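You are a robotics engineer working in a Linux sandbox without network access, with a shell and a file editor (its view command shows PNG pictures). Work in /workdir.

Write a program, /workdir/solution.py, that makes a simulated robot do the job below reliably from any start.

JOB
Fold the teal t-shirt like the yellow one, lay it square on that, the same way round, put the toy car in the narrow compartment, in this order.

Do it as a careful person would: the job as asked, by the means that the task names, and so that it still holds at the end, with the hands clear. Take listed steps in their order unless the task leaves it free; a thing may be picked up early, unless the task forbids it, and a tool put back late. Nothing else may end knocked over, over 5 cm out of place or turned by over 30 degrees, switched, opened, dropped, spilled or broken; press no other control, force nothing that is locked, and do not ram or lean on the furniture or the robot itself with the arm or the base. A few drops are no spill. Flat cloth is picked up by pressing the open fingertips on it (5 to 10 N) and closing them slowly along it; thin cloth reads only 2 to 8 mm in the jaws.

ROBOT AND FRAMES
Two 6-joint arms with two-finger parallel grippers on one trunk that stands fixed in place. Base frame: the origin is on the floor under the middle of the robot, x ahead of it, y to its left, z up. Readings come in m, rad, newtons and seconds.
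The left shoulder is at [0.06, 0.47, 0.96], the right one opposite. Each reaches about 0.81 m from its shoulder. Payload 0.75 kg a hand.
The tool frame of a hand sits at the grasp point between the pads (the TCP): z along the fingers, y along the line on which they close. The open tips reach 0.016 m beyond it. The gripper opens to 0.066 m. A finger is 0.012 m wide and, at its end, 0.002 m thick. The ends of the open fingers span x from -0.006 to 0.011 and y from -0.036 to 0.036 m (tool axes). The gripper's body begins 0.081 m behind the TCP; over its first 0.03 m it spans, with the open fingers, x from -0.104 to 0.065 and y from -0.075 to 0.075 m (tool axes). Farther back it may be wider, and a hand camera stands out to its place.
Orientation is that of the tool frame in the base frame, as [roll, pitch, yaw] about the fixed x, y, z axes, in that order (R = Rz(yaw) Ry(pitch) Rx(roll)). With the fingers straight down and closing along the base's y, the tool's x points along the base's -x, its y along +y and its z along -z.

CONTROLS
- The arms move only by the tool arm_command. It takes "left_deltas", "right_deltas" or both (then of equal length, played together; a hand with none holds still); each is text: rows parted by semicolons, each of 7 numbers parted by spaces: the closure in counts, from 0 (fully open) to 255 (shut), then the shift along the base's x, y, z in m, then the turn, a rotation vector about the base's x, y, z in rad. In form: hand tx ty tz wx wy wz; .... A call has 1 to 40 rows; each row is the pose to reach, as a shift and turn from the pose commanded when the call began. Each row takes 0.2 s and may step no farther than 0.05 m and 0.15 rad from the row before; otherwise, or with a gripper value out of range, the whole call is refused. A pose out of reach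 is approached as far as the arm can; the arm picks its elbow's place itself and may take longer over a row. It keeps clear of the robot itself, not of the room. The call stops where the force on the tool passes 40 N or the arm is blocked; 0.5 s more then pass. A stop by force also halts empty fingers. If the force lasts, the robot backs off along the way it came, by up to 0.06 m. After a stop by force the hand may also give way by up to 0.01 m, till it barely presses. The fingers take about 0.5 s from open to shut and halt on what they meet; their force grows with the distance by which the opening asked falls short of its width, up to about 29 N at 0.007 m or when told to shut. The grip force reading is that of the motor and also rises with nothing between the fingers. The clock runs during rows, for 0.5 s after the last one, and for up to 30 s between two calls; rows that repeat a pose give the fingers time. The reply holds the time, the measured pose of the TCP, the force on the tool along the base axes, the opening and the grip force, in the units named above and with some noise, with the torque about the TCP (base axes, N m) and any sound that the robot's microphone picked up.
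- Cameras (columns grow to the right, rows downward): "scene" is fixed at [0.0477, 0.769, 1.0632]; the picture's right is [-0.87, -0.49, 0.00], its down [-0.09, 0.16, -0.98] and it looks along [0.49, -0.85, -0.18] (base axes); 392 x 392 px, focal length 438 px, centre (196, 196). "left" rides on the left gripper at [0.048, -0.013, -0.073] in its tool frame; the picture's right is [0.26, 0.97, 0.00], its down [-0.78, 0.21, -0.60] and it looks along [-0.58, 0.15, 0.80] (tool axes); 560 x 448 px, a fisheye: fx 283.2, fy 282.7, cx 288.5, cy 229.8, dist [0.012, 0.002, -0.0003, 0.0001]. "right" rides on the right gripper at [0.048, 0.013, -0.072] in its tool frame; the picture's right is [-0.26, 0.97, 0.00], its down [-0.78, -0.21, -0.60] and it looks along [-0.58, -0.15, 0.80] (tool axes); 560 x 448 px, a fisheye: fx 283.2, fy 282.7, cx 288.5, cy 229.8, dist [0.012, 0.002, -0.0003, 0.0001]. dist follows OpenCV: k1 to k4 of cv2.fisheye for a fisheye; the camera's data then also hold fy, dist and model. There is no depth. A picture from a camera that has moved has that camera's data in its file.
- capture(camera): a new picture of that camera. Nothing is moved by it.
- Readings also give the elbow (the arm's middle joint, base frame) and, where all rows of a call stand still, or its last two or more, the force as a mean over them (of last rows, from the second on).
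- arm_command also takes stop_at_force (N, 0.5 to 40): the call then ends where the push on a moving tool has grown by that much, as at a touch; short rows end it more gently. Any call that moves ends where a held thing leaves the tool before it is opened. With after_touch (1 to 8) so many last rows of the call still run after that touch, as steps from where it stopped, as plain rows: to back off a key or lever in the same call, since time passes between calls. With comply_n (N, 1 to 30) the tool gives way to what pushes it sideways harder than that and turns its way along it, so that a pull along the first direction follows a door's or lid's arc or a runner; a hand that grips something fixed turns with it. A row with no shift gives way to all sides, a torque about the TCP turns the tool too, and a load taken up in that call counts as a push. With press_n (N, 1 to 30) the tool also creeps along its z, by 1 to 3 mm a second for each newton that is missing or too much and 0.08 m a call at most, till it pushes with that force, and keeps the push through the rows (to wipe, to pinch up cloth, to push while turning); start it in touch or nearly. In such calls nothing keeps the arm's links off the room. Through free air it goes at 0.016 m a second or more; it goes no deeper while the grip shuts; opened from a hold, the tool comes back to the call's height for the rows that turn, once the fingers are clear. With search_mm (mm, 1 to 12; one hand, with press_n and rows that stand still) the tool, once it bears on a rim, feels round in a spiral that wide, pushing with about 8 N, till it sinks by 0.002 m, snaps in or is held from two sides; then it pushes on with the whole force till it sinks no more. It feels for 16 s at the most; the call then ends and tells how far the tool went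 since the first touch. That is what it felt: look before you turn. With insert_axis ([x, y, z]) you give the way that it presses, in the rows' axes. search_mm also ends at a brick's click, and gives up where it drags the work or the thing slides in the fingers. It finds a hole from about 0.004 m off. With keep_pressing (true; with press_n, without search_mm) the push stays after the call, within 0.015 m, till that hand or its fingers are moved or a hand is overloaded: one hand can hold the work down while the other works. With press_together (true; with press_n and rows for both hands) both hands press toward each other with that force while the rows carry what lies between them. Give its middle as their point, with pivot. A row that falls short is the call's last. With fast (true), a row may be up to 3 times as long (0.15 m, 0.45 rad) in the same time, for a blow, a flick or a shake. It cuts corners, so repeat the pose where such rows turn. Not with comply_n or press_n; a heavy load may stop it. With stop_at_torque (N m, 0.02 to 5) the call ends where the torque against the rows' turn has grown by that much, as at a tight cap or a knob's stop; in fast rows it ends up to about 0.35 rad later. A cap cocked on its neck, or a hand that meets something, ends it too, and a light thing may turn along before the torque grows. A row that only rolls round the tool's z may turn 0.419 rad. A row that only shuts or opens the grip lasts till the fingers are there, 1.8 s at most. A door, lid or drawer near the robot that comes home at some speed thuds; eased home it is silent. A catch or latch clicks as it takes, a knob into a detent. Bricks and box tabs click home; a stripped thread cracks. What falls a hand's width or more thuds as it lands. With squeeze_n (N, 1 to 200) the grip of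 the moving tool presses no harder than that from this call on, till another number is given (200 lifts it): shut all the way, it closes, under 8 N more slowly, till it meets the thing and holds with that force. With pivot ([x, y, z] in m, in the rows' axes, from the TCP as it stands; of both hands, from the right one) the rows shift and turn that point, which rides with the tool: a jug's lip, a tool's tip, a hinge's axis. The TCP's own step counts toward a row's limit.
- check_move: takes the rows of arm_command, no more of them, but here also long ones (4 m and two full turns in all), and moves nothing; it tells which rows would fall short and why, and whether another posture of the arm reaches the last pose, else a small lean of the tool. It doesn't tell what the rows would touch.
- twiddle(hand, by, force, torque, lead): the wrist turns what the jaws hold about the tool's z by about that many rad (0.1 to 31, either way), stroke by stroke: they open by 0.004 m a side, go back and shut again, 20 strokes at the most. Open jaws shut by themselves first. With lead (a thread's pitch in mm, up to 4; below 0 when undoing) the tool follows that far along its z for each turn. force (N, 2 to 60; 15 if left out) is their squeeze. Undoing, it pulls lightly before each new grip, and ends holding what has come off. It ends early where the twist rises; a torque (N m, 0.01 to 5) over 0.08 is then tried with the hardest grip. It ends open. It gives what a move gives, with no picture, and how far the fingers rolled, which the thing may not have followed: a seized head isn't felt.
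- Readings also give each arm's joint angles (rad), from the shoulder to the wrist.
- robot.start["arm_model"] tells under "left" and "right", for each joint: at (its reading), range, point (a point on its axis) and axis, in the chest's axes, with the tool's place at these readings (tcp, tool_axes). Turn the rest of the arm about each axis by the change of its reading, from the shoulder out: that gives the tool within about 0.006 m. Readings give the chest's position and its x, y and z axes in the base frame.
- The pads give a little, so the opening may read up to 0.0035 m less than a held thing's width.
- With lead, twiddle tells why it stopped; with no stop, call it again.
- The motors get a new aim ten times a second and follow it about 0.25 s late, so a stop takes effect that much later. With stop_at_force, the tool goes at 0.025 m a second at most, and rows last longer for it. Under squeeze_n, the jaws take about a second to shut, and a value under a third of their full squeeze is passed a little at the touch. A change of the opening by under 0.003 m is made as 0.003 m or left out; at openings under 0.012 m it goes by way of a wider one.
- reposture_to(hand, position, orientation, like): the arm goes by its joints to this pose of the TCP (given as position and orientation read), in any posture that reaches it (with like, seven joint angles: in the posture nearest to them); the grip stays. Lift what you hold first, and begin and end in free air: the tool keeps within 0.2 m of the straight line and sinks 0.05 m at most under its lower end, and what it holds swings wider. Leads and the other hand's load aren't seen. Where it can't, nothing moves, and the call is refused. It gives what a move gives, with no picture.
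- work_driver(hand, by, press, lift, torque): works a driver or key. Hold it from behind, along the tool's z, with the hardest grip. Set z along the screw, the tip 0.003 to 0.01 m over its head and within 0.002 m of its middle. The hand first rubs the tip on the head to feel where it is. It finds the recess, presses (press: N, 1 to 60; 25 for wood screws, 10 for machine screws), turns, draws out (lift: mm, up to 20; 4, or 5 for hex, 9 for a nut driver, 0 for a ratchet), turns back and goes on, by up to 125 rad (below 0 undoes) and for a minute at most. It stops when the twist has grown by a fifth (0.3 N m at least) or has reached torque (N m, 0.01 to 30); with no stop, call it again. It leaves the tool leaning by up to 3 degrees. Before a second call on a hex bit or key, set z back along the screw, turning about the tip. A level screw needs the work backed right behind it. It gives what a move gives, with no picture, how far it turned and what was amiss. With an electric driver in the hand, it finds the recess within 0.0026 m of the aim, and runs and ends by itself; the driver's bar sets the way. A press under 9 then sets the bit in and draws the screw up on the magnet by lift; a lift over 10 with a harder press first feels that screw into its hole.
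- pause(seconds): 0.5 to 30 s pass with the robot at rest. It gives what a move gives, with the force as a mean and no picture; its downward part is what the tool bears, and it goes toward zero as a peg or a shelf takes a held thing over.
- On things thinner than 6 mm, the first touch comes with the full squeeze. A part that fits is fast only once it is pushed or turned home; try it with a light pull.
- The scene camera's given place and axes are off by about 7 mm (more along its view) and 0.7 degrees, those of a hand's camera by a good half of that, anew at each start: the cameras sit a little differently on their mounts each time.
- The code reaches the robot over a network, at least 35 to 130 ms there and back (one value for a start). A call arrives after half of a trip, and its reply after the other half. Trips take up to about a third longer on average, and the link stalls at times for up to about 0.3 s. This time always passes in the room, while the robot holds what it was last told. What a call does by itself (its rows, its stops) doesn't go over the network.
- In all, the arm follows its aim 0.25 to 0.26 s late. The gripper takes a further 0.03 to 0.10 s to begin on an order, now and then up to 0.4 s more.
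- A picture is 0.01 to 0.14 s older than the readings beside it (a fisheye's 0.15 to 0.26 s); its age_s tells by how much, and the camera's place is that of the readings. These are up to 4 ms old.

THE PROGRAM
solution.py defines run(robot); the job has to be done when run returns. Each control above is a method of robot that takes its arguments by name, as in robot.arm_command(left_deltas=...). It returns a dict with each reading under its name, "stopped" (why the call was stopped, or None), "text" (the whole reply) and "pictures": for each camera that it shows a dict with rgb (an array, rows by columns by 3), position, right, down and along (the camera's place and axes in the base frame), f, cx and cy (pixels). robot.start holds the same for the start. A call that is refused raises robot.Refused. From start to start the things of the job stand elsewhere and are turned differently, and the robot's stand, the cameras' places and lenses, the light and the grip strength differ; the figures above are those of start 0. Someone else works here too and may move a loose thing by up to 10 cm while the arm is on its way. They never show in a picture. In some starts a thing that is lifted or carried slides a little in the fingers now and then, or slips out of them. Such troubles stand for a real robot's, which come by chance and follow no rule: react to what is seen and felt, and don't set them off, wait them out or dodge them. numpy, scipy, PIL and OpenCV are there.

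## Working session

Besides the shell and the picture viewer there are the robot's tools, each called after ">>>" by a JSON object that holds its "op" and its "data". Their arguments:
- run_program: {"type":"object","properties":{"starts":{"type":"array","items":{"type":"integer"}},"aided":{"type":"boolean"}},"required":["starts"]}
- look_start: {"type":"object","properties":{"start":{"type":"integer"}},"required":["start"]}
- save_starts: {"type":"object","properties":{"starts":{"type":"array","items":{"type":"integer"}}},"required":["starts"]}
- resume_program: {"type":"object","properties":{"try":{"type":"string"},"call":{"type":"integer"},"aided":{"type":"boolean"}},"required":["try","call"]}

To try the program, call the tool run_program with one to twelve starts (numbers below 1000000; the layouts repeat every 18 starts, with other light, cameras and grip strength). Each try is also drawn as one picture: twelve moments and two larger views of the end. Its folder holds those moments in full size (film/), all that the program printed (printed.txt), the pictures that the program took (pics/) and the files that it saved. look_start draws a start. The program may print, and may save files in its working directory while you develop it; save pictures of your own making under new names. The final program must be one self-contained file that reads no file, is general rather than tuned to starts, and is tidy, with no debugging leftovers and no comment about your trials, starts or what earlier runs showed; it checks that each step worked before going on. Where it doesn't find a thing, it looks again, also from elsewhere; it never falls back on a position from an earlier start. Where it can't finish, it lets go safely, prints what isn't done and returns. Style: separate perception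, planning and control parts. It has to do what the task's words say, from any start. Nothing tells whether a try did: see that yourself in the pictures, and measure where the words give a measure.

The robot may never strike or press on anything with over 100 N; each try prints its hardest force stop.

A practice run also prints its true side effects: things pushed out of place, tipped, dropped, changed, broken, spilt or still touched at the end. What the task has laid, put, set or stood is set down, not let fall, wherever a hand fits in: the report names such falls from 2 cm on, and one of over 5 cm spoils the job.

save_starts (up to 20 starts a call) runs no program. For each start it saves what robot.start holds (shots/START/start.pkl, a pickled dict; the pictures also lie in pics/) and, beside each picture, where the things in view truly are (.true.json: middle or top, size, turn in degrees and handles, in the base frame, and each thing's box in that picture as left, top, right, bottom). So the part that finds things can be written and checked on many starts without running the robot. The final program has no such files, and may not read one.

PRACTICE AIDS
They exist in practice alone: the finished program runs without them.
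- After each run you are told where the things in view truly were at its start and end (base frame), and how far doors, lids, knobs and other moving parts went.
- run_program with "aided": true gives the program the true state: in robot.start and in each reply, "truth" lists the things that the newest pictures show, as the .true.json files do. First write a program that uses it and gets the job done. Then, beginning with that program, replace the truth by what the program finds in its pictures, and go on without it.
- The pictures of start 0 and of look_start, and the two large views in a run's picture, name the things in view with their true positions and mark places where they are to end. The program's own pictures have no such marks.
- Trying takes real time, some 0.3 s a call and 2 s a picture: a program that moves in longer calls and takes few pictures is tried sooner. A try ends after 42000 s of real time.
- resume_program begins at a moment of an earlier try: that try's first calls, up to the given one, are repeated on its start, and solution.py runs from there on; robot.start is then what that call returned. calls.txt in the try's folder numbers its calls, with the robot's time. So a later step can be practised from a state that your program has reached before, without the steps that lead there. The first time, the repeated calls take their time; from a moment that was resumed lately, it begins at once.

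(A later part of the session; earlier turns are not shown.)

>>> {"op": "run_program", "data": {"starts": [200,201,202,203,204,205,206,207,208,209,210,211]}}

```text
start 200: the program ran to its end; ended at 409 s after 235 calls; force stops 0; side effects: none; picture: runs/073_start200/film.png
truly, at the start (base frame, m): teal t-shirt middle [0.472, 0.385, 0.762], its own corners (two of the hem, then the upper outer ends) [[0.386, 0.389, 0.742], [0.456, 0.302, 0.741], [0.516, 0.308, 0.741], [0.381, 0.463, 0.741]], the middle of its top edge [0.533, 0.374, 0.742], 25% lying open; toy car middle [0.421, -0.144, 0.759], turned -91.0 degrees; narrow compartment top [0.505, -0.285, 0.77], turned -92.0 degrees; pink gift box middle [0.627, -0.289, 0.774], turned -92.0 degrees; folded yellow t-shirt middle [0.659, -0.289, 0.774], turned -92.0 degrees
truly, at the end (base frame, m): teal t-shirt middle [0.65, -0.28, 0.8], its own corners (two of the hem, then the upper outer ends) [[0.714, -0.268, 0.802], [0.723, -0.294, 0.791], [0.661, -0.246, 0.8], [0.649, -0.257, 0.794]], the middle of its top edge [0.748, -0.303, 0.786], 28% lying open; toy car middle [0.5, -0.28, 0.789], turned -92.0 degrees; narrow compartment top [0.502, -0.282, 0.77], turned -91.0 degrees; small glue bottle middle [0.435, -0.47, 0.793], turned -90.0 degrees; spare roller sleeve middle [0.513, -0.445, 0.77], turned 90.0 degrees; pink gift box middle [0.624, -0.285, 0.774], turned -91.0 degrees; round paste brush middle [0.346, -0.504, 0.757], turned 0.0 degrees; small glue bottle middle [0.435, -0.542, 0.793], turned -70.0 degrees; spare roller sleeve middle [0.513, -0.508, 0.77], turned 90.0 degrees; folded yellow t-shirt middle [0.658, -0.285, 0.774], turned -91.0 degrees; spare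 roller sleeve middle [0.513, -0.571, 0.77], turned 90.0 degrees; folded white t-shirt middle [0.659, -0.286, 0.754], turned -91.0 degrees
The job is done.

start 201: the program ran to its end; ended at 416 s after 235 calls; force stops 0; side effects: none; picture: runs/073_start201/film.png
truly, at the start (base frame, m): teal t-shirt middle [0.517, 0.339, 0.762], its own corners (two of the hem, then the upper outer ends) [[0.431, 0.33, 0.742], [0.514, 0.255, 0.741], [0.572, 0.27, 0.741], [0.414, 0.402, 0.741]], the middle of its top edge [0.578, 0.338, 0.742], 25% lying open; toy car middle [0.376, -0.192, 0.759], turned 142.0 degrees; narrow compartment top [0.493, -0.311, 0.77], turned -75.0 degrees
truly, at the end (base frame, m): teal t-shirt middle [0.638, -0.274, 0.8], its own corners (two of the hem, then the upper outer ends) [[0.694, -0.231, 0.793], [0.707, -0.276, 0.798], [0.646, -0.236, 0.8], [0.643, -0.271, 0.79]], the middle of its top edge [0.74, -0.259, 0.785], 29% lying open; toy car middle [0.489, -0.31, 0.789], turned 106.0 degrees; narrow compartment top [0.491, -0.312, 0.77], turned -74.0 degrees; small glue bottle middle [0.385, -0.52, 0.793], turned -90.0 degrees; pink gift box middle [0.608, -0.279, 0.774], turned -74.0 degrees; spare roller sleeve middle [0.463, -0.495, 0.77], turned 90.0 degrees; folded yellow t-shirt middle [0.641, -0.268, 0.774], turned -74.0 degrees; spare roller sleeve middle [0.463, -0.558, 0.77], turned 90.0 degrees; round paste brush middle [0.296, -0.554, 0.757], turned 0.0 degrees; small glue bottle middle [0.385, -0.592, 0.793], turned -70.0 degrees; folded white t-shirt middle [0.64, -0.265, 0.754], turned -74.0 degrees
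The job is done.

start 202: the program ran to its end; ended at 410 s after 229 calls; force stops 0; side effects: none; picture: runs/073_start202/film.png
truly, at the start (base frame, m): teal t-shirt middle [0.495, 0.339, 0.762], its own corners (two of the hem, then the upper outer ends) [[0.414, 0.369, 0.742], [0.454, 0.265, 0.741], [0.514, 0.253, 0.741], [0.431, 0.441, 0.741]], the middle of its top edge [0.55, 0.311, 0.742], 26% lying open; toy car middle [0.389, -0.154, 0.759], turned 9.0 degrees; narrow compartment top [0.587, -0.272, 0.77], turned -77.0 degrees; pink gift box middle [0.706, -0.244, 0.774], turned -77.0 degrees
truly, at the end (base frame, m): teal t-shirt middle [0.729, -0.236, 0.803], its own corners (two of the hem, then the upper outer ends) [[0.779, -0.19, 0.792], [0.779, -0.228, 0.791], [0.745, -0.226, 0.793], [0.708, -0.211, 0.794]], the middle of its top edge [0.823, -0.202, 0.786], 27% lying open; toy car middle [0.586, -0.271, 0.789], turned 103.0 degrees; narrow compartment top [0.587, -0.271, 0.77], turned -76.0 degrees; small glue bottle middle [0.485, -0.52, 0.793], turned -90.0 degrees; round paste brush middle [0.396, -0.554, 0.757], turned 0.0 degrees; spare roller sleeve middle [0.563, -0.495, 0.77], turned 90.0 degrees; pink gift box middle [0.705, -0.243, 0.774], turned -76.0 degrees; small glue bottle middle [0.485, -0.592, 0.793], turned -70.0 degrees
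The job is done.

start 203: the program ran to its end; ended at 454 s after 272 calls; force stops 0; side effects: none; picture: runs/073_start203/film.png
truly, at the start (base frame, m): teal t-shirt middle [0.473, 0.407, 0.762], its own corners (two of the hem, then the upper outer ends) [[0.391, 0.378, 0.742], [0.49, 0.324, 0.741], [0.543, 0.352, 0.741], [0.358, 0.444, 0.741]], the middle of its top edge [0.533, 0.42, 0.742], 25% lying open; toy car middle [0.296, -0.196, 0.759], turned -85.0 degrees; narrow compartment top [0.411, -0.063, 0.77], turned -106.0 degrees; pink gift box middle [0.529, -0.096, 0.774], turned -106.0 degrees; folded yellow t-shirt middle [0.56, -0.104, 0.774], turned -106.0 degrees; folded white t-shirt middle [0.558, -0.105, 0.754], turned -106.0 degrees; spare roller sleeve middle [0.463, -0.395, 0.77], turned 90.0 degrees; small glue bottle middle [0.385, -0.42, 0.793], turned -90.0 degrees
truly, at the end (base frame, m): teal t-shirt middle [0.545, -0.1, 0.802], its own corners (two of the hem, then the upper outer ends) [[0.604, -0.065, 0.797], [0.617, -0.114, 0.791], [0.565, -0.083, 0.803], [0.542, -0.092, 0.789]], the middle of its top edge [0.629, -0.133, 0.786], 25% lying open; toy car middle [0.404, -0.073, 0.789], turned -107.0 degrees; narrow compartment top [0.407, -0.063, 0.77], turned -107.0 degrees; small glue bottle middle [0.385, -0.42, 0.793], turned -90.0 degrees; spare roller sleeve middle [0.463, -0.395, 0.77], turned 90.0 degrees; small glue bottle middle [0.385, -0.492, 0.793], turned -70.0 degrees; spare roller sleeve middle [0.463, -0.458, 0.77], turned 90.0 degrees; round paste brush middle [0.296, -0.454, 0.757], turned 0.0 degrees; spare roller sleeve middle [0.463, -0.521, 0.77], turned 90.0 degrees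; pink gift box middle [0.524, -0.098, 0.774], turned -107.0 degrees; folded yellow t-shirt middle [0.557, -0.106, 0.774], turned -107.0 degrees; red nozzle cap middle [0.355, -0.56, 0.751], turned 90.0 degrees; red nozzle cap middle [0.4, -0.56, 0.751], turned 90.0 degrees; folded white t-shirt middle [0.554, -0.107, 0.754], turned -107.0 degrees; spare roller sleeve middle [0.463, -0.584, 0.77], turned 90.0 degrees
The job is done.

start 204: the program ran to its end; ended at 389 s after 235 calls; force stops 0; side effects: none; picture: runs/073_start204/film.png
truly, at the start (base frame, m): teal t-shirt middle [0.428, 0.164, 0.762], its own corners (two of the hem, then the upper outer ends) [[0.342, 0.157, 0.742], [0.422, 0.08, 0.741], [0.481, 0.094, 0.741], [0.327, 0.23, 0.741]], the middle of its top edge [0.489, 0.161, 0.742], 25% lying open; toy car middle [0.308, -0.358, 0.759], turned -95.0 degrees; narrow compartment top [0.441, -0.321, 0.77], turned -107.0 degrees
truly, at the end (base frame, m): teal t-shirt middle [0.578, -0.352, 0.802], its own corners (two of the hem, then the upper outer ends) [[0.643, -0.356, 0.794], [0.639, -0.374, 0.791], [0.585, -0.325, 0.801], [0.571, -0.331, 0.796]], the middle of its top edge [0.675, -0.39, 0.786], 27% lying open; toy car middle [0.446, -0.319, 0.789], turned -108.0 degrees; narrow compartment top [0.444, -0.318, 0.77], turned -106.0 degrees; pink gift box middle [0.562, -0.351, 0.774], turned -106.0 degrees; folded yellow t-shirt middle [0.593, -0.358, 0.774], turned -106.0 degrees; folded white t-shirt middle [0.59, -0.36, 0.754], turned -106.0 degrees; small glue bottle middle [0.385, -0.62, 0.793], turned -90.0 degrees; spare roller sleeve middle [0.463, -0.595, 0.77], turned 90.0 degrees
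The job is done.

start 205: the program ran to its end; ended at 413 s after 244 calls; force stops 0; side effects: none; picture: runs/073_start205/film.png
truly, at the start (base frame, m): teal t-shirt middle [0.474, 0.234, 0.762], its own corners (two of the hem, then the upper outer ends) [[0.391, 0.258, 0.742], [0.439, 0.157, 0.741], [0.499, 0.149, 0.741], [0.403, 0.331, 0.741]], the middle of its top edge [0.531, 0.21, 0.742], 26% lying open; toy car middle [0.397, -0.285, 0.759], turned 3.0 degrees; narrow compartment top [0.535, -0.376, 0.77], turned -96.0 degrees; pink gift box middle [0.656, -0.389, 0.774], turned -96.0 degrees; small glue bottle middle [0.435, -0.57, 0.793], turned -90.0 degrees
truly, at the end (base frame, m): teal t-shirt middle [0.682, -0.391, 0.802], its own corners (two of the hem, then the upper outer ends) [[0.75, -0.378, 0.8], [0.727, -0.408, 0.794], [0.71, -0.36, 0.803], [0.67, -0.37, 0.8]], the middle of its top edge [0.771, -0.416, 0.788], 27% lying open; toy car middle [0.528, -0.376, 0.789], turned 84.0 degrees; narrow compartment top [0.531, -0.374, 0.77], turned -96.0 degrees; pink gift box middle [0.653, -0.386, 0.774], turned -96.0 degrees; small glue bottle middle [0.435, -0.57, 0.793], turned -90.0 degrees; spare roller sleeve middle [0.513, -0.545, 0.77], turned 90.0 degrees; round paste brush middle [0.346, -0.604, 0.757], turned 0.0 degrees
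The job is done.

start 206: the program ran to its end; ended at 522 s after 309 calls; force stops 0; side effects: none; picture: runs/073_start206/film.png
truly, at the start (base frame, m): teal t-shirt middle [0.58, 0.32, 0.762], its own corners (two of the hem, then the upper outer ends) [[0.494, 0.315, 0.742], [0.573, 0.236, 0.741], [0.632, 0.248, 0.741], [0.481, 0.388, 0.741]], the middle of its top edge [0.641, 0.316, 0.742], 25% lying open; toy car middle [0.412, -0.225, 0.759], turned -106.0 degrees; narrow compartment top [0.551, -0.203, 0.77], turned -106.0 degrees; pink gift box middle [0.669, -0.237, 0.774], turned -106.0 degrees; folded yellow t-shirt middle [0.7, -0.246, 0.774], turned -106.0 degrees; folded white t-shirt middle [0.697, -0.247, 0.754], turned -106.0 degrees; small glue bottle middle [0.485, -0.52, 0.793], turned -90.0 degrees; spare roller sleeve middle [0.563, -0.495, 0.77], turned 90.0 degrees; round paste brush middle [0.396, -0.554, 0.757], turned 0.0 degrees
truly, at the end (base frame, m): teal t-shirt middle [0.69, -0.239, 0.803], its own corners (two of the hem, then the upper outer ends) [[0.754, -0.235, 0.794], [0.731, -0.298, 0.795], [0.681, -0.227, 0.79], [0.691, -0.222, 0.798]], the middle of its top edge [0.791, -0.255, 0.786], 28% lying open; toy car middle [0.553, -0.204, 0.789], turned -105.0 degrees; narrow compartment top [0.551, -0.203, 0.77], turned -106.0 degrees; small glue bottle middle [0.485, -0.52, 0.793], turned -90.0 degrees; round paste brush middle [0.396, -0.554, 0.757], turned 0.0 degrees; pink gift box middle [0.668, -0.236, 0.774], turned -106.0 degrees; spare roller sleeve middle [0.563, -0.495, 0.77], turned 90.0 degrees; small glue bottle middle [0.485, -0.592, 0.793], turned -70.0 degrees
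The job is done.

start 207: the program ran to its end; ended at 419 s after 235 calls; force stops 0; side effects: none; picture: runs/073_start207/film.png
truly, at the start (base frame, m): teal t-shirt middle [0.551, 0.259, 0.762], its own corners (two of the hem, then the upper outer ends) [[0.465, 0.259, 0.742], [0.539, 0.175, 0.741], [0.599, 0.184, 0.741], [0.456, 0.332, 0.741]], the middle of its top edge [0.612, 0.251, 0.742], 25% lying open; toy car middle [0.353, -0.347, 0.759], turned -115.0 degrees; narrow compartment top [0.503, -0.328, 0.77], turned -66.0 degrees; pink gift box middle [0.614, -0.278, 0.774], turned -66.0 degrees; folded yellow t-shirt middle [0.643, -0.263, 0.774], turned -66.0 degrees; folded white t-shirt middle [0.642, -0.263, 0.754], turned -66.0 degrees
truly, at the end (base frame, m): teal t-shirt middle [0.631, -0.257, 0.802], its own corners (two of the hem, then the upper outer ends) [[0.651, -0.182, 0.796], [0.69, -0.259, 0.791], [0.636, -0.227, 0.809], [0.602, -0.258, 0.8]], the middle of its top edge [0.717, -0.196, 0.787], 28% lying open; toy car middle [0.497, -0.326, 0.789], turned -64.0 degrees; narrow compartment top [0.5, -0.327, 0.77], turned -64.0 degrees; pink gift box middle [0.61, -0.275, 0.774], turned -64.0 degrees; small glue bottle middle [0.435, -0.57, 0.793], turned -90.0 degrees; folded yellow t-shirt middle [0.64, -0.259, 0.774], turned -65.0 degrees; spare roller sleeve middle [0.513, -0.545, 0.77], turned 90.0 degrees; folded white t-shirt middle [0.639, -0.26, 0.754], turned -65.0 degrees
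The job is done.

start 208: the program ran to its end; ended at 488 s after 276 calls; force stops 0; side effects: none; picture: runs/073_start208/film.png
truly, at the start (base frame, m): teal t-shirt middle [0.591, 0.444, 0.762], its own corners (two of the hem, then the upper outer ends) [[0.507, 0.466, 0.742], [0.558, 0.366, 0.741], [0.618, 0.36, 0.741], [0.517, 0.539, 0.741]], the middle of its top edge [0.648, 0.422, 0.742], 25% lying open; toy car middle [0.399, -0.311, 0.759], turned 84.0 degrees; narrow compartment top [0.515, -0.22, 0.77], turned -82.0 degrees; pink gift box middle [0.635, -0.203, 0.774], turned -82.0 degrees; folded yellow t-shirt middle [0.668, -0.198, 0.774], turned -82.0 degrees; folded white t-shirt middle [0.668, -0.196, 0.754], turned -82.0 degrees; small glue bottle middle [0.485, -0.42, 0.793], turned -90.0 degrees
truly, at the end (base frame, m): teal t-shirt middle [0.661, -0.192, 0.803], its own corners (two of the hem, then the upper outer ends) [[0.698, -0.118, 0.805], [0.715, -0.18, 0.791], [0.678, -0.135, 0.809], [0.692, -0.247, 0.805]], the middle of its top edge [0.751, -0.18, 0.788], 23% lying open; toy car middle [0.508, -0.215, 0.789], turned 100.0 degrees; narrow compartment top [0.513, -0.22, 0.77], turned -81.0 degrees; small glue bottle middle [0.485, -0.42, 0.793], turned -90.0 degrees; round paste brush middle [0.396, -0.454, 0.757], turned 0.0 degrees; small glue bottle middle [0.485, -0.492, 0.793], turned -70.0 degrees; spare roller sleeve middle [0.563, -0.395, 0.77], turned 90.0 degrees; pink gift box middle [0.633, -0.201, 0.774], turned -81.0 degrees; spare roller sleeve middle [0.563, -0.458, 0.77], turned 90.0 degrees; red nozzle cap middle [0.455, -0.56, 0.751], turned 90.0 degrees; spare roller sleeve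 middle [0.563, -0.521, 0.77], turned 90.0 degrees; folded yellow t-shirt middle [0.664, -0.195, 0.774], turned -81.0 degrees; red nozzle cap middle [0.5, -0.56, 0.751], turned 90.0 degrees
The job is done.

start 209: the program ran to its end; ended at 2427 s after 1298 calls; force stops 1, the hardest at 40 N; side effects: none; picture: runs/073_start209/film.png
truly, at the start (base frame, m): teal t-shirt middle [0.569, 0.298, 0.762], its own corners (two of the hem, then the upper outer ends) [[0.482, 0.307, 0.742], [0.547, 0.216, 0.741], [0.608, 0.219, 0.741], [0.482, 0.381, 0.741]], the middle of its top edge [0.628, 0.284, 0.742], 25% lying open; toy car middle [0.444, -0.375, 0.759], turned -73.0 degrees; narrow compartment top [0.612, -0.264, 0.77], turned -116.0 degrees
truly, at the end (base frame, m): teal t-shirt middle [0.52, 0.121, 0.747], its own corners (two of the hem, then the upper outer ends) [[0.415, -0.069, 0.744], [0.605, -0.054, 0.747], [0.661, 0.245, 0.746], [0.549, 0.199, 0.759]], the middle of its top edge [0.475, 0.284, 0.745], 69% lying open; toy car middle [0.44, -0.424, 0.759], turned -96.0 degrees; narrow compartment top [0.604, -0.268, 0.77], turned -115.0 degrees; pink gift box middle [0.715, -0.319, 0.774], turned -115.0 degrees
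Trouble in fold_across: an arm is held up: stopped in row 5 (right hand): the force on the tool passed its limit at 40 N (the readings are from after the stop); the commanded pose is now the measured one
The shirt is folded anew: it is not of the yellow one's size
Trouble in spread: the shirt has not come to lie open
Trouble in spread: the shirt has not come to lie open
Trouble in spread: the shirt has not come to lie open
Trouble in spread: the shirt has not come to lie open
Trouble in fold_side: the cloth was not caught
Trouble in spread: the shirt has not come to lie open
Trouble in spread: the shirt has not come to lie open
Trouble in spread: the hands do not hold the ends of one side
Trouble in spread: the shirt has not come to lie open
Trouble in spread: the shirt has not come to lie open
Trouble in spread: the shirt has not come to lie open
Trouble in spread: the shirt has not come to lie open
Trouble in spread: the right hand lost its hold
Trouble in spread: the shirt has not come to lie open
Trouble in spread: the hands do not hold the ends of one side
Trouble in spread: the shirt has not come to lie open
Trouble in spread: the shirt has not come to lie open
Trouble in spread: the shirt has not come to lie open
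Not done: fold the t-shirt, lay it on the yellow one, put the car in the compartment

start 210: the program ran to its end; ended at 450 s after 276 calls; force stops 0; side effects: none; picture: runs/073_start210/film.png
truly, at the start (base frame, m): teal t-shirt middle [0.448, 0.273, 0.762], its own corners (two of the hem, then the upper outer ends) [[0.372, 0.313, 0.742], [0.399, 0.204, 0.741], [0.456, 0.185, 0.741], [0.397, 0.382, 0.741]], the middle of its top edge [0.499, 0.238, 0.742], 25% lying open; toy car middle [0.289, -0.329, 0.759], turned -179.0 degrees; narrow compartment top [0.508, -0.204, 0.77], turned -87.0 degrees; pink gift box middle [0.63, -0.197, 0.774], turned -87.0 degrees; folded yellow t-shirt middle [0.663, -0.194, 0.774], turned -87.0 degrees; folded white t-shirt middle [0.663, -0.192, 0.754], turned -87.0 degrees
truly, at the end (base frame, m): teal t-shirt middle [0.655, -0.183, 0.801], its own corners (two of the hem, then the upper outer ends) [[0.724, -0.17, 0.802], [0.723, -0.182, 0.794], [0.684, -0.163, 0.808], [0.636, -0.151, 0.796]], the middle of its top edge [0.75, -0.189, 0.786], 27% lying open; toy car middle [0.51, -0.204, 0.789], turned -86.0 degrees; narrow compartment top [0.509, -0.204, 0.77], turned -87.0 degrees; small glue bottle middle [0.385, -0.52, 0.793], turned -90.0 degrees; spare roller sleeve middle [0.463, -0.495, 0.77], turned 90.0 degrees; pink gift box middle [0.631, -0.197, 0.774], turned -87.0 degrees; spare roller sleeve middle [0.463, -0.558, 0.77], turned 90.0 degrees; round paste brush middle [0.296, -0.554, 0.757], turned 0.0 degrees; small glue bottle middle [0.385, -0.592, 0.793], turned -70.0 degrees; folded yellow t-shirt middle [0.665, -0.194, 0.774], turned -87.0 degrees
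The job is done.

start 211: the program ran to its end; ended at 503 s after 304 calls; force stops 0; side effects: none; picture: runs/073_start211/film.png
truly, at the start (base frame, m): teal t-shirt middle [0.523, 0.363, 0.762], its own corners (two of the hem, then the upper outer ends) [[0.437, 0.374, 0.742], [0.5, 0.282, 0.741], [0.56, 0.283, 0.741], [0.437, 0.448, 0.741]], the middle of its top edge [0.582, 0.347, 0.742], 26% lying open; toy car middle [0.447, -0.27, 0.759], turned 84.0 degrees; narrow compartment top [0.599, -0.178, 0.77], turned -117.0 degrees; pink gift box middle [0.708, -0.233, 0.774], turned -117.0 degrees
truly, at the end (base frame, m): teal t-shirt middle [0.739, -0.236, 0.8], its own corners (two of the hem, then the upper outer ends) [[0.797, -0.237, 0.792], [0.785, -0.269, 0.791], [0.757, -0.234, 0.793], [0.739, -0.209, 0.794]], the middle of its top edge [0.827, -0.291, 0.787], 30% lying open; toy car middle [0.614, -0.175, 0.789], turned 62.0 degrees; narrow compartment top [0.609, -0.178, 0.77], turned -117.0 degrees; small glue bottle middle [0.485, -0.52, 0.793], turned -90.0 degrees; round paste brush middle [0.396, -0.554, 0.757], turned 0.0 degrees; spare roller sleeve middle [0.563, -0.495, 0.77], turned 90.0 degrees; small glue bottle middle [0.485, -0.592, 0.793], turned -70.0 degrees
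The job is done.
```

```bash
cd /workdir; ls; ls runs | tail -20; cat runs/073_start209/printed.txt | head -80; wc -l src/*.py
```

```text
cal
dev
pics
runs
shots
solution.py
src
start0
072_start136
072_start137
072_start138
072_start139
072_start140
072_start144
072_start145
072_start146
073_start200
073_start201
073_start202
073_start203
073_start204
073_start205
073_start206
073_start207
073_start208
073_start209
073_start210
073_start211
Trouble in fold_across: an arm is held up: stopped in row 5 (right hand): the force on the tool passed its limit at 40 N (the readings are from after the stop); the commanded pose is now the measured one
The shirt is folded anew: it is not of the yellow one's size
Trouble in spread: the shirt has not come to lie open
Trouble in spread: the shirt has not come to lie open
Trouble in spread: the shirt has not come to lie open
Trouble in spread: the shirt has not come to lie open
Trouble in fold_side: the cloth was not caught
Trouble in spread: the shirt has not come to lie open
Trouble in spread: the shirt has not come to lie open
Trouble in spread: the hands do not hold the ends of one side
Trouble in spread: the shirt has not come to lie open
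Trouble in spread: the shirt has not come to lie open
Trouble in spread: the shirt has not come to lie open
Trouble in spread: the shirt has not come to lie open
Trouble in spread: the right hand lost its hold
Trouble in spread: the shirt has not come to lie open
Trouble in spread: the hands do not hold the ends of one side
Trouble in spread: the shirt has not come to lie open
Trouble in spread: the shirt has not come to lie open
Trouble in spread: the shirt has not come to lie open
Not done: fold the t-shirt, lay it on the yellow one, put the car in the compartment
  204 src/a_geometry.py
  195 src/b1_calibration.py
  231 src/b2_things.py
  181 src/b3_shirt.py
  473 src/c_planning.py
  267 src/d_control.py
  446 src/e_task.py
 1997 total
```

```bash
cd /workdir; cat src/c_planning.py
```

```text
# =====================================================================================
# Planning: poses
# =====================================================================================

HAND_HULL = np.array([(0.065, 0.0, -0.09), (0.0, 0.06, -0.06), (0.0, -0.06, -0.06), (-0.115, 0.0, -0.125),
                      *itertools.product((-0.022, 0.022), (-0.075, 0.075), (-0.097, -0.115))])
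CAMERA_PLACE, CLEAR_SIGHT = np.array([0.048, 0.0, -0.089]), np.array([-0.22, 0.0, 1.0])     # in the tool's axes
GOOD_MARGIN = 0.15
USUAL_LEAN, MOST_LEAN = rad(40), rad(49)     # leaning farther sideways, a hand would lie on the table
NEAREST_X = 0.265       # the hands keep this far from the trunk
SIDES = {"left": 1, "right": -1}
PARKED = {"left": Pose(np.array([0.33, 0.42, 1.05]), tool_axes(0.0)),
          "right": Pose(np.array([0.3, -0.25, 1.0]), tool_axes(rad(30)))}
REST = {h: Pose(np.array([0.36, 0.3 * side, 1.08]), FINGERS_DOWN) for h, side in SIDES.items()}

Scoop = namedtuple("Scoop", "edge inward depth R")      # how a finger goes under the cloth


def raised(pose, height):
    return Pose(pose.tip + UP * height, pose.R)


def backed(pose, distance):
    return Pose(pose.tip - pose.R[:, 2] * distance, pose.R)


def opened(pose, opening):
    """Where the hand must be for its lower finger to stay in place as it opens by so much."""
    return Pose(pose.tip + pose.R[:, 1] * np.sign(pose.R[2, 1]) * opening / 2, pose.R)


def yaw_of(pose):
    return heading(-perp(pose.R[:2, 1]))


def nearer_way_round(yaw, direction):
    """The yaw or its opposite, whichever is nearer to the direction."""
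    return direction + wrap(2 * (yaw - direction)) / 2


def reaching(arm, tip, yaw, toward=None, least=0.0):
    """The pose at `tip` that leans least, toward the arm's bearing unless told otherwise."""
    tip = np.asarray(tip, float)
    toward = arm.bearing(tip) if toward is None else toward
    most = 50 + 400 * np.clip(tip[2] - TABLE_Z - 0.04, 0, 0.15)
    poses = [Pose(tip, tool_axes(yaw, lean, toward)) for lean in np.arange(least, rad(most), rad(2))]
    return max(poses, key=lambda pose: min(arm.margin(pose), GOOD_MARGIN))


def sidelong(arm, tip, yaw, toward, lean=USUAL_LEAN, most=MOST_LEAN):
    """A pose that leans this way, or as nearly so as the arm's reach allows."""
    sense = np.sign(wrap(arm.bearing(tip) - toward))
    poses = [Pose(tip, tool_axes(yaw, min(lean + swing / 2, most), toward + sense * swing))
             for swing in rad(np.arange(0, 50, 2))]
    return max(poses, key=lambda pose: min(arm.margin(pose), 0.1))


def pinching(arm, place, yaw, height=0.0):
    """The pose for a pinch: it leans only so that both fingertips stay level."""
    toward = nearer_way_round(yaw, arm.bearing(place))
    R = reaching(arm, above(place, height - 0.012), yaw, toward).R
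    return Pose(above(place, height) + 0.006 * np.clip(R[2, 0] / 0.15, -1, 1) * R[:, 0], R)


def scooping(scoop, depth, height, opening):
    """A pose leaning over an edge, its lower fingertip at that depth within the edge and that height."""
    return opened(Pose(above(scoop.edge + scoop.inward * depth, height), scoop.R), opening)


def scoop_at(arm, edge, inward, depth, yaw):
    """A scoop that leans no farther than it takes for the arm to reach both ends of the finger's way."""
    toward = nearer_way_round(yaw + np.pi / 2, heading(inward))
    scoops = [Scoop(edge, inward, depth, sidelong(arm, above(edge + 0.05 * inward, 0.015), yaw, toward, lean).R)
              for lean in np.linspace(USUAL_LEAN, MOST_LEAN, 5)]
    return max(scoops, key=lambda scoop: min(0.05, *(arm.margin(scooping(scoop, *place)) for place in (
        (-0.018, 0.0, 0.05), (depth, 0.006, 0.05), (depth, 0.006, 0.0)))))


def viewing(arm, target, height, yaw):
    """A pose whose camera sees the target from that height, clear of the fingers."""
    poses = []
    for lean in rad(sorted(range(-20, 50, 2), key=abs)):
        R = tool_axes(yaw, lean, arm.bearing(target))
        sight = R @ CLEAR_SIGHT
        poses.append(Pose(above(target, 0.0) + sight * height / sight[2] - R @ CAMERA_PLACE, R))
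    return max(poses, key=lambda pose: min(arm.margin(pose), GOOD_MARGIN, arm.radius(pose.tip) - 0.1,
                                           GOOD_MARGIN + pose.tip[0] - NEAREST_X))


def survey_poses(shift):
    """Poses of both hands whose pictures, taken together, show the table from many sides."""
    plan = [((0.36, 0.30, 1.12), 0, 0, 0), ((0.44, 0.42, 1.05), 60, 0, 0), ((0.42, 0.38, 1.0), 20, 25, -90),
            ((0.40, 0.25, 1.0), -20, 25, 90), ((0.34, 0.2, 0.92), -10, 0, 0), ((0.42, 0.26, 1.10), -80, 0, 0),
            ((0.56, 0.25, 1.08), -150, 22, -25), ((0.52, 0.22, 1.05), -30, 15, -25)]
    return [{h: Pose((np.array(tip) + shift) * [1, side, 1], tool_axes(rad(yaw * side), rad(lean), rad(toward * side)))
             for h, side in SIDES.items()} for tip, yaw, lean, toward in plan]


# =====================================================================================
# Planning: unfolding and folding
# =====================================================================================

Bench = namedtuple("Bench", "near right left")      # the part of the table where the shirt is folded
STRIP_WIDTH, STRIP_LENGTH = 0.161, 0.385
HANGING_END_Z, HANGING_LENGTH, LEVEL_REACH = 0.93, 0.41, 0.725
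EASY_LAY_X, FARTHEST_LAY_X = 0.352, 0.395       # where the shirt may lie for the left hand to reach its shoulder
FIRST_CREASE, NEAR_THE_SLEEVE, STRETCH = (0.09, 0.351), (0.115, 0.339), 0.008
COLLAR_CREEP = 0.005        # the second fold draws the collar this much toward it


def bench_on(table):
    return Bench(table.near, min(-0.05, table.left - 0.39), table.left)


def ways_through(arms, legs, yaws):
    """Poses for both hands; a leg gives each hand's x, y, height and, unless it is the usual one, yaw."""
    return {h: [reaching(arms[h], above(leg[i][:2], leg[i][2]), (*leg[i], yaws[i])[3]) for leg in legs]
            for i, h in enumerate(HANDS)}


def corner_to_lift(arm, shirt, bench, direction, attempt):
    """The corner to lift the shirt by: a sleeve's, else a sharp one that lies in this direction or near the arm."""
    def usable(corner):
        return (arm.margin(raised(corner_pinch(arm, corner, 0.012), -0.015)) > 0.03
                and corner.place[0] > bench.near + 0.005 and bench.right - 0.03 < corner.place[1] < bench.left)

    def rank(corner):
        remoteness = arm.radius(corner.place) if direction is None else -corner.place @ along(direction)
        return remoteness + (corner.sharpness < rad(60))

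    choice = list(filter(usable, open_sleeves(shirt) + sorted(shirt.corners(), key=rank)))
    return choice[attempt % len(choice)] if choice else None


def corner_pinch(arm, corner, depth):
    """A pinch whose hand faces the cloth, so that this hangs with its upper face to the right once it is lifted."""
    place = corner.place + depth * corner.inward
    turn = wrap(heading(corner.inward) - arm.bearing(place))
    return pinching(arm, place, arm.bearing(place) + np.clip(turn, -rad(135), rad(135)))


def hanging_place(bench):
    return np.array([max(bench.near + 0.14, 0.42), bench.right + 0.17])


def holding_up(arm, place):
    return reaching(arm, np.append(place, HANGING_END_Z + HANGING_LENGTH), arm.bearing(place), least=rad(60))


def hoisting(arm, start, bench):
    place = hanging_place(bench)
    halfway = reaching(arm, np.append((start.tip[:2] + place) / 2, 1.1), arm.bearing(place), least=rad(30))
    return [raised(start, 0.04), halfway, holding_up(arm, place)]


def round_the_hanging_end(arm, place):
    """Three poses on an arc round the hanging shirt's end, looking at it."""
    ways = arm.bearing(place) + rad([45, 0, -40])
    return [Pose(np.append(place + [0, -0.03] - along(way) * 0.18, HANGING_END_Z + 0.04), tool_axes(way, rad(lean)))
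            for way, lean in zip(ways, (65, 42, 65))]


def end_to_take(ends):
    """The lowest end; far ones seem lower than they are."""
    return min(ends, key=lambda end: end[2] + 0.2 * end[1])


def within_level_reach(arm, place, end):
    """Where the shirt, now hanging at this place, must hang for the level hand to reach its end."""
    return np.array([place[0], max(place[1] + LEVEL_REACH - 0.035 - arm.radius(end), 0.0)])


def free_approach(arm, place, end, ends, attempt):
    """By how much the hand's way to the end is swung off the arm's bearing, so as to pass the other ends."""
    def room(swing):
        passed = end[:2] - 0.07 * along(arm.bearing(place) + swing)
        return min(0.06, *(dist(other[:2], passed) for other in ends))

    return max(rad([35, -35] if attempt % 3 == 2 else [-35, 35]), key=room)


def taking_the_end(arm, end, direction, depth):
    """A nearly level approach to the hanging end."""
    poses = [Pose(end, tool_axes(direction, rad(lean))) for lean in (78, 70, 62, 54)]
    return max(([backed(pose, distance) for distance in (0.06, 0.02, -depth)] for pose in poses),
               key=lambda way: min(0.05, *map(arm.margin, way)))


def diagonal_lay(arms, bench, span, farthest):
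    """Stretch the shirt between the hands, then lay it down while drawing it toward the robot."""
    x = min(bench.near + 0.05, farthest)
    y = min(bench.right + 0.05, bench.left - max(span, 0.41))
    start = hanging_place(bench)[0] + 0.03
    legs = [((start, y + 0.03 + 0.73 * span, 0.26 + 0.58 * span), (start, y + 0.03, 0.26))]
    legs += [((x + ahead, y + span - 0.02, height), (x + ahead, y, height))
             for ahead, height in ((0.23, 0.335), (0.275, 0.305), (0.195, 0.215), (0.035, 0.06), (0.0, 0.02))]
    return ways_through(arms, legs, rad([-45, 60]))


def setting_down(arm, start, bench):
    """A way that lays cloth, which hangs from one hand, down on the bench."""
    out = along(arm.bearing(hanging_place(bench)))
    place = arm.shoulder[:2] + min(arm.radius(hanging_place(bench)), 0.7) * out
    legs = [((2 * start.tip[:2] + place) / 3, 0.38), (place, 0.42), (place + 0.07 * out, 0.27),
            (place - 0.07 * out, 0.03)]
    return [reaching(arm, above(*leg), arm.bearing(place)) for leg in legs]


def shoulder_pinch(arm, shirt, lie, depth):
    """A pinch that closes along the shoulder seam, and so takes both layers.

    If the front is up it is where the first fold is to run, else where the sleeve will leave the print in sight."""
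    outward = perp(unit(lie.table(SHOULDER) - lie.table(COLLAR[0])))
    place = shirt.nearest(lie.table(NEAR_THE_SLEEVE if shirt.star is None else FIRST_CREASE))
    return pinching(arm, place - depth * outward, heading(outward))


def curtain_lay(arms, bench, held):
    """Lift the shirt by a shoulder and a hem corner and lay it out flat, the held side folded over.

    Gives both hands' ways, and the right hand's further way that turns the hem corner over."""
    left, right = held["left"].tip, held["right"].tip
    x, y, span = max(bench.near + 0.04, 0.29), bench.right + 0.012, dist(left[:2], right[:2]) + STRETCH
    far, yaws = min(x + 0.44, 0.795), rad([60, 65])
    yaw = yaw_of(held["left"])
    legs = [((left[0] - 0.01, left[1], 0.05, yaw), (right[0] + 0.005, right[1] + 0.003, 0.04)),
            ((x + 0.2, y + span - 0.02, 0.26, (yaw + yaws[0]) / 2), (x + 0.08, y, 0.24))]
    for x_left, up_left, x_right, up_right in (
            (far - 0.16, 0.385, far - 0.24, 0.37), (far, 0.368, far - 0.10, 0.345), (x + 0.37, 0.31, x + 0.315, 0.28),
            (x + 0.28, 0.245, x + 0.255, 0.21), (x + 0.15, 0.14, x + 0.13, 0.125),
            (x + 0.02, 0.035, x - 0.005, 0.045), (x, 0.018, x - 0.03, 0.025)):
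        apart = np.sqrt(span ** 2 - (x_left - x_right) ** 2 - (up_left - up_right) ** 2)
        legs.append(((x_left, y + apart, up_left), (x_right, y, up_right)))
    turning = [reaching(arms["right"], above((x + ahead, y), height), yaws[1])
               for ahead, height in ((-0.025, 0.042), (0.0, 0.046), (0.02, 0.034), (0.032, 0.017))]
    return ways_through(arms, legs, yaws), turning


def hem_pinch(arm, corner, depth):
    return pinching(arm, corner.place + depth * corner.inward, heading(corner.inward) - np.pi / 2)


def sleeve_pinch(arm, shirt, lie, depth):
    """A pinch on the sleeve's upper edge near its tip, with the wrist wound up for turning it over."""
    outward = unit(lie.table(SLEEVE_TIP) - lie.table(SHOULDER))
    place = shirt.nearest(lie.table(SLEEVE_TIP) - 0.03 * outward) - depth * perp(outward)
    return pinching(arm, place, min(heading(outward) + np.pi, arm.bearing(place) + rad(160)))


def side_fold(arms, lie, held, crease):
    """Fold the open side over at the crease; the left hand rolls so that the sleeve turns over with it."""
    left, right = (lie.pattern(held[h].tip) for h in HANDS)
    sleeve, hem = left[0] - crease - COLLAR_CREEP, max(right[0] - crease, 0.043)
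    yaws = [yaw_of(held[h]) % (2 * np.pi) for h in HANDS]
    ways = {h: [] for h in HANDS}
    for out, up, up_hem, rolled in ((0.97, 0.2, 0.015, 0.0), (0.6, 0.65, 0.035, 0.25), (0.05, 0.98, 0.048, 0.5),
                                    (-0.4, 0.88, 0.045, 0.75), (-0.75, 0.55, 0.033, 0.95), (-0.97, 0.2, 0.018, 1.0)):
        yaw = yaws[0] + rolled * (lie.angle + rad(30) - yaws[0])
        tip = above(lie.table((left[0] - sleeve + out * sleeve, left[1])), up * sleeve)
        ways["left"].append(sidelong(arms["left"], tip, yaw, lie.angle - np.pi / 2, rad(35), rad(44)) if rolled
                            else Pose(tip, held["left"].R))
        tip = above(lie.table((right[0] - hem + out * hem, right[1])), up_hem)
        ways["right"].append(reaching(arms["right"], tip, yaws[1]))
    return ways


def strip_swing(arm, bench, strip):
    """Draw the strip round by its hem end, on an arc, till the collar points to the robot."""
    radius, start, end = 0.205, strip.yaw - np.pi, rad(-10)
    first = strip.at((0.085 - strip.size[0] / 2 + radius, 0))
    last = np.array([min(bench.near + 0.311, 0.655), 0.12]) - radius * along(end)
    poses = []
    for share in np.linspace(0, 1, 9):
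        angle, pivot = start + share * (end - start), first + min(share / 0.375, 1) * (last - first)
        poses.append(pinching(arm, pivot + radius * along(angle), angle, 0.005))
    return poses


PACKET_Y, FLIP_SPREAD, SCOOP_DEPTH = 0.123, 0.006, 0.022
FLIP_HOLD, CARRY_HOLD = 0.068, 0.078    # how far from the collar the hands hold for the last fold, and for carrying
CARRY_TIPS = {"left": 0.055, "right": 0.04}         # how near the middle the fingertips go for carrying
SQUARELY = {"left": 0.0, "right": 0.0}
ASLANT = {"left": rad(10), "right": rad(-30)}       # yaws that keep the hands' bodies away from the box


def side_scoops(arms, block, edges, depths, slants):
    return {h: scoop_at(arms[h], edge, along(block.yaw - side * np.pi / 2), depth, block.yaw + slants[h])
            for (h, side), edge, depth in zip(SIDES.items(), edges, depths)}


def flip_scoops(arms, shirt, strip):
    return side_scoops(arms, strip, shirt.sides(strip, FLIP_HOLD - strip.size[0] / 2), 2 * [SCOOP_DEPTH], SQUARELY)


def carry_scoops(arms, shirt, packet):
    """Scoops so deep that they get the packet's narrower lower half, too."""
    edges = shirt.sides(packet, packet.size[0] / 2 - CARRY_HOLD)
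    depths = [max(SCOOP_DEPTH, dist(*edges) / 2 - CARRY_TIPS[h]) for h in HANDS]
    return side_scoops(arms, packet, edges, depths, ASLANT)


def collar_flip(arms, bench, strip, held):
    """Draw the strip back, then roll its collar half over the hem half, low, so that the sides stay folded."""
    left, right = (held[h].tip[:2] for h in HANDS)
    start = strip._replace(centre=(left + right) / 2)
    back = strip._replace(centre=np.array([max(bench.near - 0.1, NEAREST_X), PACKET_Y]), yaw=0.0)
    half, end = dist(left, right) / 2 + FLIP_SPREAD, 2 * (PACKET_SIZE[0] - FLIP_HOLD)
    legs = [(start, 0.0, 0.02, 0), (back, 0.015, 0.025, 0), (back, 0.0, 0.06, 45), (back, 0.01, 0.075, 85),
            (back, 0.05, 0.085, 120), (back, end - 0.01, 0.085, 135), (back, end, 0.055, 146),
            (back, end - 0.003, 0.03, 150)]
    return abreast(arms, half, legs, SQUARELY)


def abreast(arms, half, legs, slants, most_lean=MOST_LEAN):
    """Ways for hands that hold both sides; a leg gives a block, how far ahead in it, the height and the roll."""
    def pose(hand, block, ahead, height, roll):
        side, yaw = SIDES[hand], block.yaw + slants[hand]
        return sidelong(arms[hand], above(block.at((ahead, side * half)), height), yaw + side * rad(roll),
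                        yaw - side * np.pi / 2, most=most_lean)

    return {h: [pose(h, *leg) for leg in legs] for h in HANDS}


def carrying(arms, packet, held, widths, pile):
    """Carry the packet onto the pile; its hanging fold is drawn over the divider, which pulls it straight.

    In being taken up, the packet has slid toward the hand whose jaws hold more of it."""
    left, right = (held[h].tip[:2] for h in HANDS)
    hold, top = packet.local((left + right) / 2), pile.top - TABLE_Z
    slid = np.clip(0.003 + 2.5 * (widths["left"] - widths["right"]), -0.008, 0.01)
    start, end = packet._replace(centre=packet.at(hold)), pile._replace(centre=pile.at(hold - (0, slid)))
    legs = [(start, 0.0, 0.04, 0), (start, -0.025, 0.11, -10), (start, -0.03, 0.19, -15), (end, -0.09, 0.19, -15),
            (end, -0.08, top + 0.1, -15), (end, -0.04, top + 0.068, -15), (end, -0.003, top + 0.046, -12),
            (end, 0.018, top + 0.034, -5), (end, 0.015, top + 0.024, 0)]
    return abreast(arms, dist(left, right) / 2 + 0.003, legs, ASLANT, rad(53))


def fetching_pinch(arm, shirt, direction, box, floor_at):
    """A pinch on a stray shirt: within its outline, toward a direction, within reach and clear of the box's walls."""
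    plan = Plan(TABLE_Z, shirt.outline.min(0) - 0.01, shirt.outline.max(0) + 0.01)
    depth = ndimage.distance_transform_edt(plan.filled(shirt.outline)) * plan.cell
    places = plan.points[..., :2]
    toward = along(np.pi if direction is None else direction)
    worth = (np.minimum(np.minimum(depth, 0.02), np.abs(box.distance(places)) - 0.015)
             + 0.1 * places @ toward - 0.3 * np.maximum(arm.radius(places), 0.58))
    place = places[np.unravel_index(np.argmax(np.where(depth > 0, worth, -1)), worth.shape)]
    return pinching(arm, place, arm.bearing(place), floor_at(place))


# =====================================================================================
# Planning: the box and the car
# =====================================================================================

def wall_grip(arm, box, height, twist=0.0):
    """A pose astride the box's end wall."""
    return reaching(arm, above(box.at((-box.size[0] / 2, 0)), height), box.yaw + twist + np.pi / 2)


def wall_twist(box, place):
    """The wall gives in the grip, so a box that is turned on the spot needs the hand to turn farther."""
    on_the_spot = dist(box.centre, place.centre) < 0.04
    return np.clip(2 * wrap(place.yaw - box.yaw), -rad(5), rad(5)) * on_the_spot


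def scooping_hull(scoop):
    """The points of a scooping hand that come lower than the box's rim."""
    poses = [scooping(scoop, depth, 0.0, FULL_OPENING) for depth in (-0.016, 0.02)]
    points = np.concatenate([pose.tip + HAND_HULL @ pose.R.T for pose in poses])
    return points[points[:, 2] < TABLE_Z + BOX_HEIGHT + 0.005]


def box_for_laying(arms, bench, room, box, pile, scoops):
    """Where the box must stand for both hands to reach the pile, with room to take up the packet."""
    hand = scooping_hull(scoops["right"])

    def worth(place):
        left_side, end_wall = pile.carried(box, place).at((0.035, 0.056)), place.at((-box.size[0] / 2, 0))
        return min(0.745 - arms["left"].radius(left_side), place.distance(hand).min() - 0.005,
                   room.at(place.outline()).min() + 0.005, end_wall[0] - NEAREST_X + 0.025,
                   place.centre[0] - bench.near - 0.045)

    best = max((box._replace(centre=np.array([x, y]), yaw=yaw) for yaw in rad([5, 10, 15, 20])
                for x in np.arange(0.39, 0.47, 0.005) for y in np.arange(-0.26, -0.18, 0.005)), key=worth)
    return box if worth(box) > min(worth(best) - 0.01, 0.0) else best


def box_off_the_bench(bench, box):
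    """Where the box leaves the bench free: where it stands, if it does so there."""
    outline = box.outline()
    if outline[outline[:, 0] < bench.near + 0.36, 1].max(initial=-1.0) < bench.right - 0.07:
        return box
    return box._replace(centre=np.array([max(box.centre[0], bench.near + 0.3), bench.right - 0.08 - box.size[1] / 2]),
                        yaw=0.0)


def passing(*stops):
    """The blocks that the box fills on its way from stop to stop."""
    return [a._replace(centre=a.centre + share * (b.centre - a.centre), yaw=a.yaw + share * wrap(b.yaw - a.yaw))
            for a, b in zip(stops, stops[1:]) for share in np.linspace(0, 1, 6)]


def folding_space(bench):
    return Block(np.array([bench.near + 0.25, (bench.left + bench.right - 0.04) / 2]), 0.0,
                 np.array([0.6, bench.left - bench.right + 0.04]), TABLE_Z)


def scooping_space(packet, scoops):
    """The packet, and the space that the hands need beside it."""
    return [packet] + [block_around(np.r_[scooping_hull(scoop)[:, :2], [scoop.edge]], TABLE_Z)
                       for scoop in scoops.values()]


CAR_GRIP = 0.019        # the fingertips' height over the car's underside
FINGER_ROOM = 0.052     # what the open fingers need on each side of the car's middle
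CAR_CLEARANCE, CAR_REACH = 0.015, 0.66


def free_place(bench, room, needed, car, cost):
    """The car at a roomy place off the blocks that are needed; `cost` ranks equally roomy places."""
    def clearance(places):
        return np.min([block.distance(places) for block in needed]
                      + [room.at(places) - 0.012, places[:, 0] - bench.near, bench.left - places[:, 1] - 0.02], 0)

    places = room.plan.points[..., :2].reshape(-1, 2)
    place = places[np.argmax(np.minimum(clearance(places), 0.06) - cost(places))]
    return max((car._replace(centre=place, yaw=yaw) for yaw in rad([90, 120, 60, 30, 150, 0])),
               key=lambda parked: min(clearance(parked.outline()).min(), 0.03))


def parking_place(arms, bench, room, box, needed, car):
    """Where the car can wait: near it, never against the box and, if may be, within the right hand's reach."""
    def cost(places):
        left, right = (np.abs(arms[h].radius(places) - 0.39) < 0.17 for h in HANDS)
        return (0.02 * np.linalg.norm(places - car.centre, axis=1) + np.where(right, 0, np.where(left, 0.015, 1))
                + (box.distance(places) < FINGER_ROOM))

    return free_place(bench, room, needed, car, cost)


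def handover_place(arms, bench, room, needed, car):
    """Where one hand can leave the car for the other; only the left one may have to lean there."""
    left, right = (arms[h].radius for h in HANDS)
    car = free_place(bench, room, needed, car, lambda places: 0.4 * np.maximum(left(places) - 0.05, right(places)))
    return car._replace(yaw=arms["left"].bearing(car.centre))


def box_off_the_car(room, box, car):
    """Where the box leaves the fingers room beside the car: where it stands, if it does so there."""
    fingers = car.at(list(itertools.product((-0.022, 0.0, 0.022), (-FINGER_ROOM, FINGER_ROOM))))
    if box.distance(fingers).min() > -0.004 or box.distance(car.centre) < 0:
        return box
    places = [box._replace(centre=box.centre + 0.04 * along(way)) for way in box.yaw + rad(np.arange(0, 360, 45))]
    return max(places, key=lambda place: place.distance(fingers).min() + 2 * min(room.at(place.outline()).min(), 0.01))


def car_grip(arm, car):
    """A pose astride the middle of the car's body."""
    return reaching(arm, np.append(car.centre, car.top - CAR_HEIGHT + CAR_GRIP),
                    nearer_way_round(car.yaw, arm.bearing(car.centre) + rad(20)))


def car_way(arm, obstacles, car, goal):
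    """Carry the car low, and lift it only over what stands in its way."""
    start, end = car_grip(arm, car), car_grip(arm, goal)
    poses = [between(start, end, share) for share in np.linspace(0, 1, 31)]
    low = min(start.tip[2], end.tip[2])
    heights = np.array([max([low] + [block.top + CAR_GRIP for block in obstacles if block.distance(pose.tip) < 0.055])
                        for pose in poses])
    over = np.nonzero(heights > low)[0]
    first, last = (max(over[0] - 1, 0), min(over[-1] + 1, 30)) if len(over) else (0, 30)
    legs = [(0, heights[0]), (first, heights[0]), (first, heights.max()), (last, heights.max()), (last, heights[-1]),
            (30, heights[-1])]
    return [Pose(np.append(poses[i].tip[:2], z + CAR_CLEARANCE), poses[i].R) for i, z in dict.fromkeys(legs)]
```

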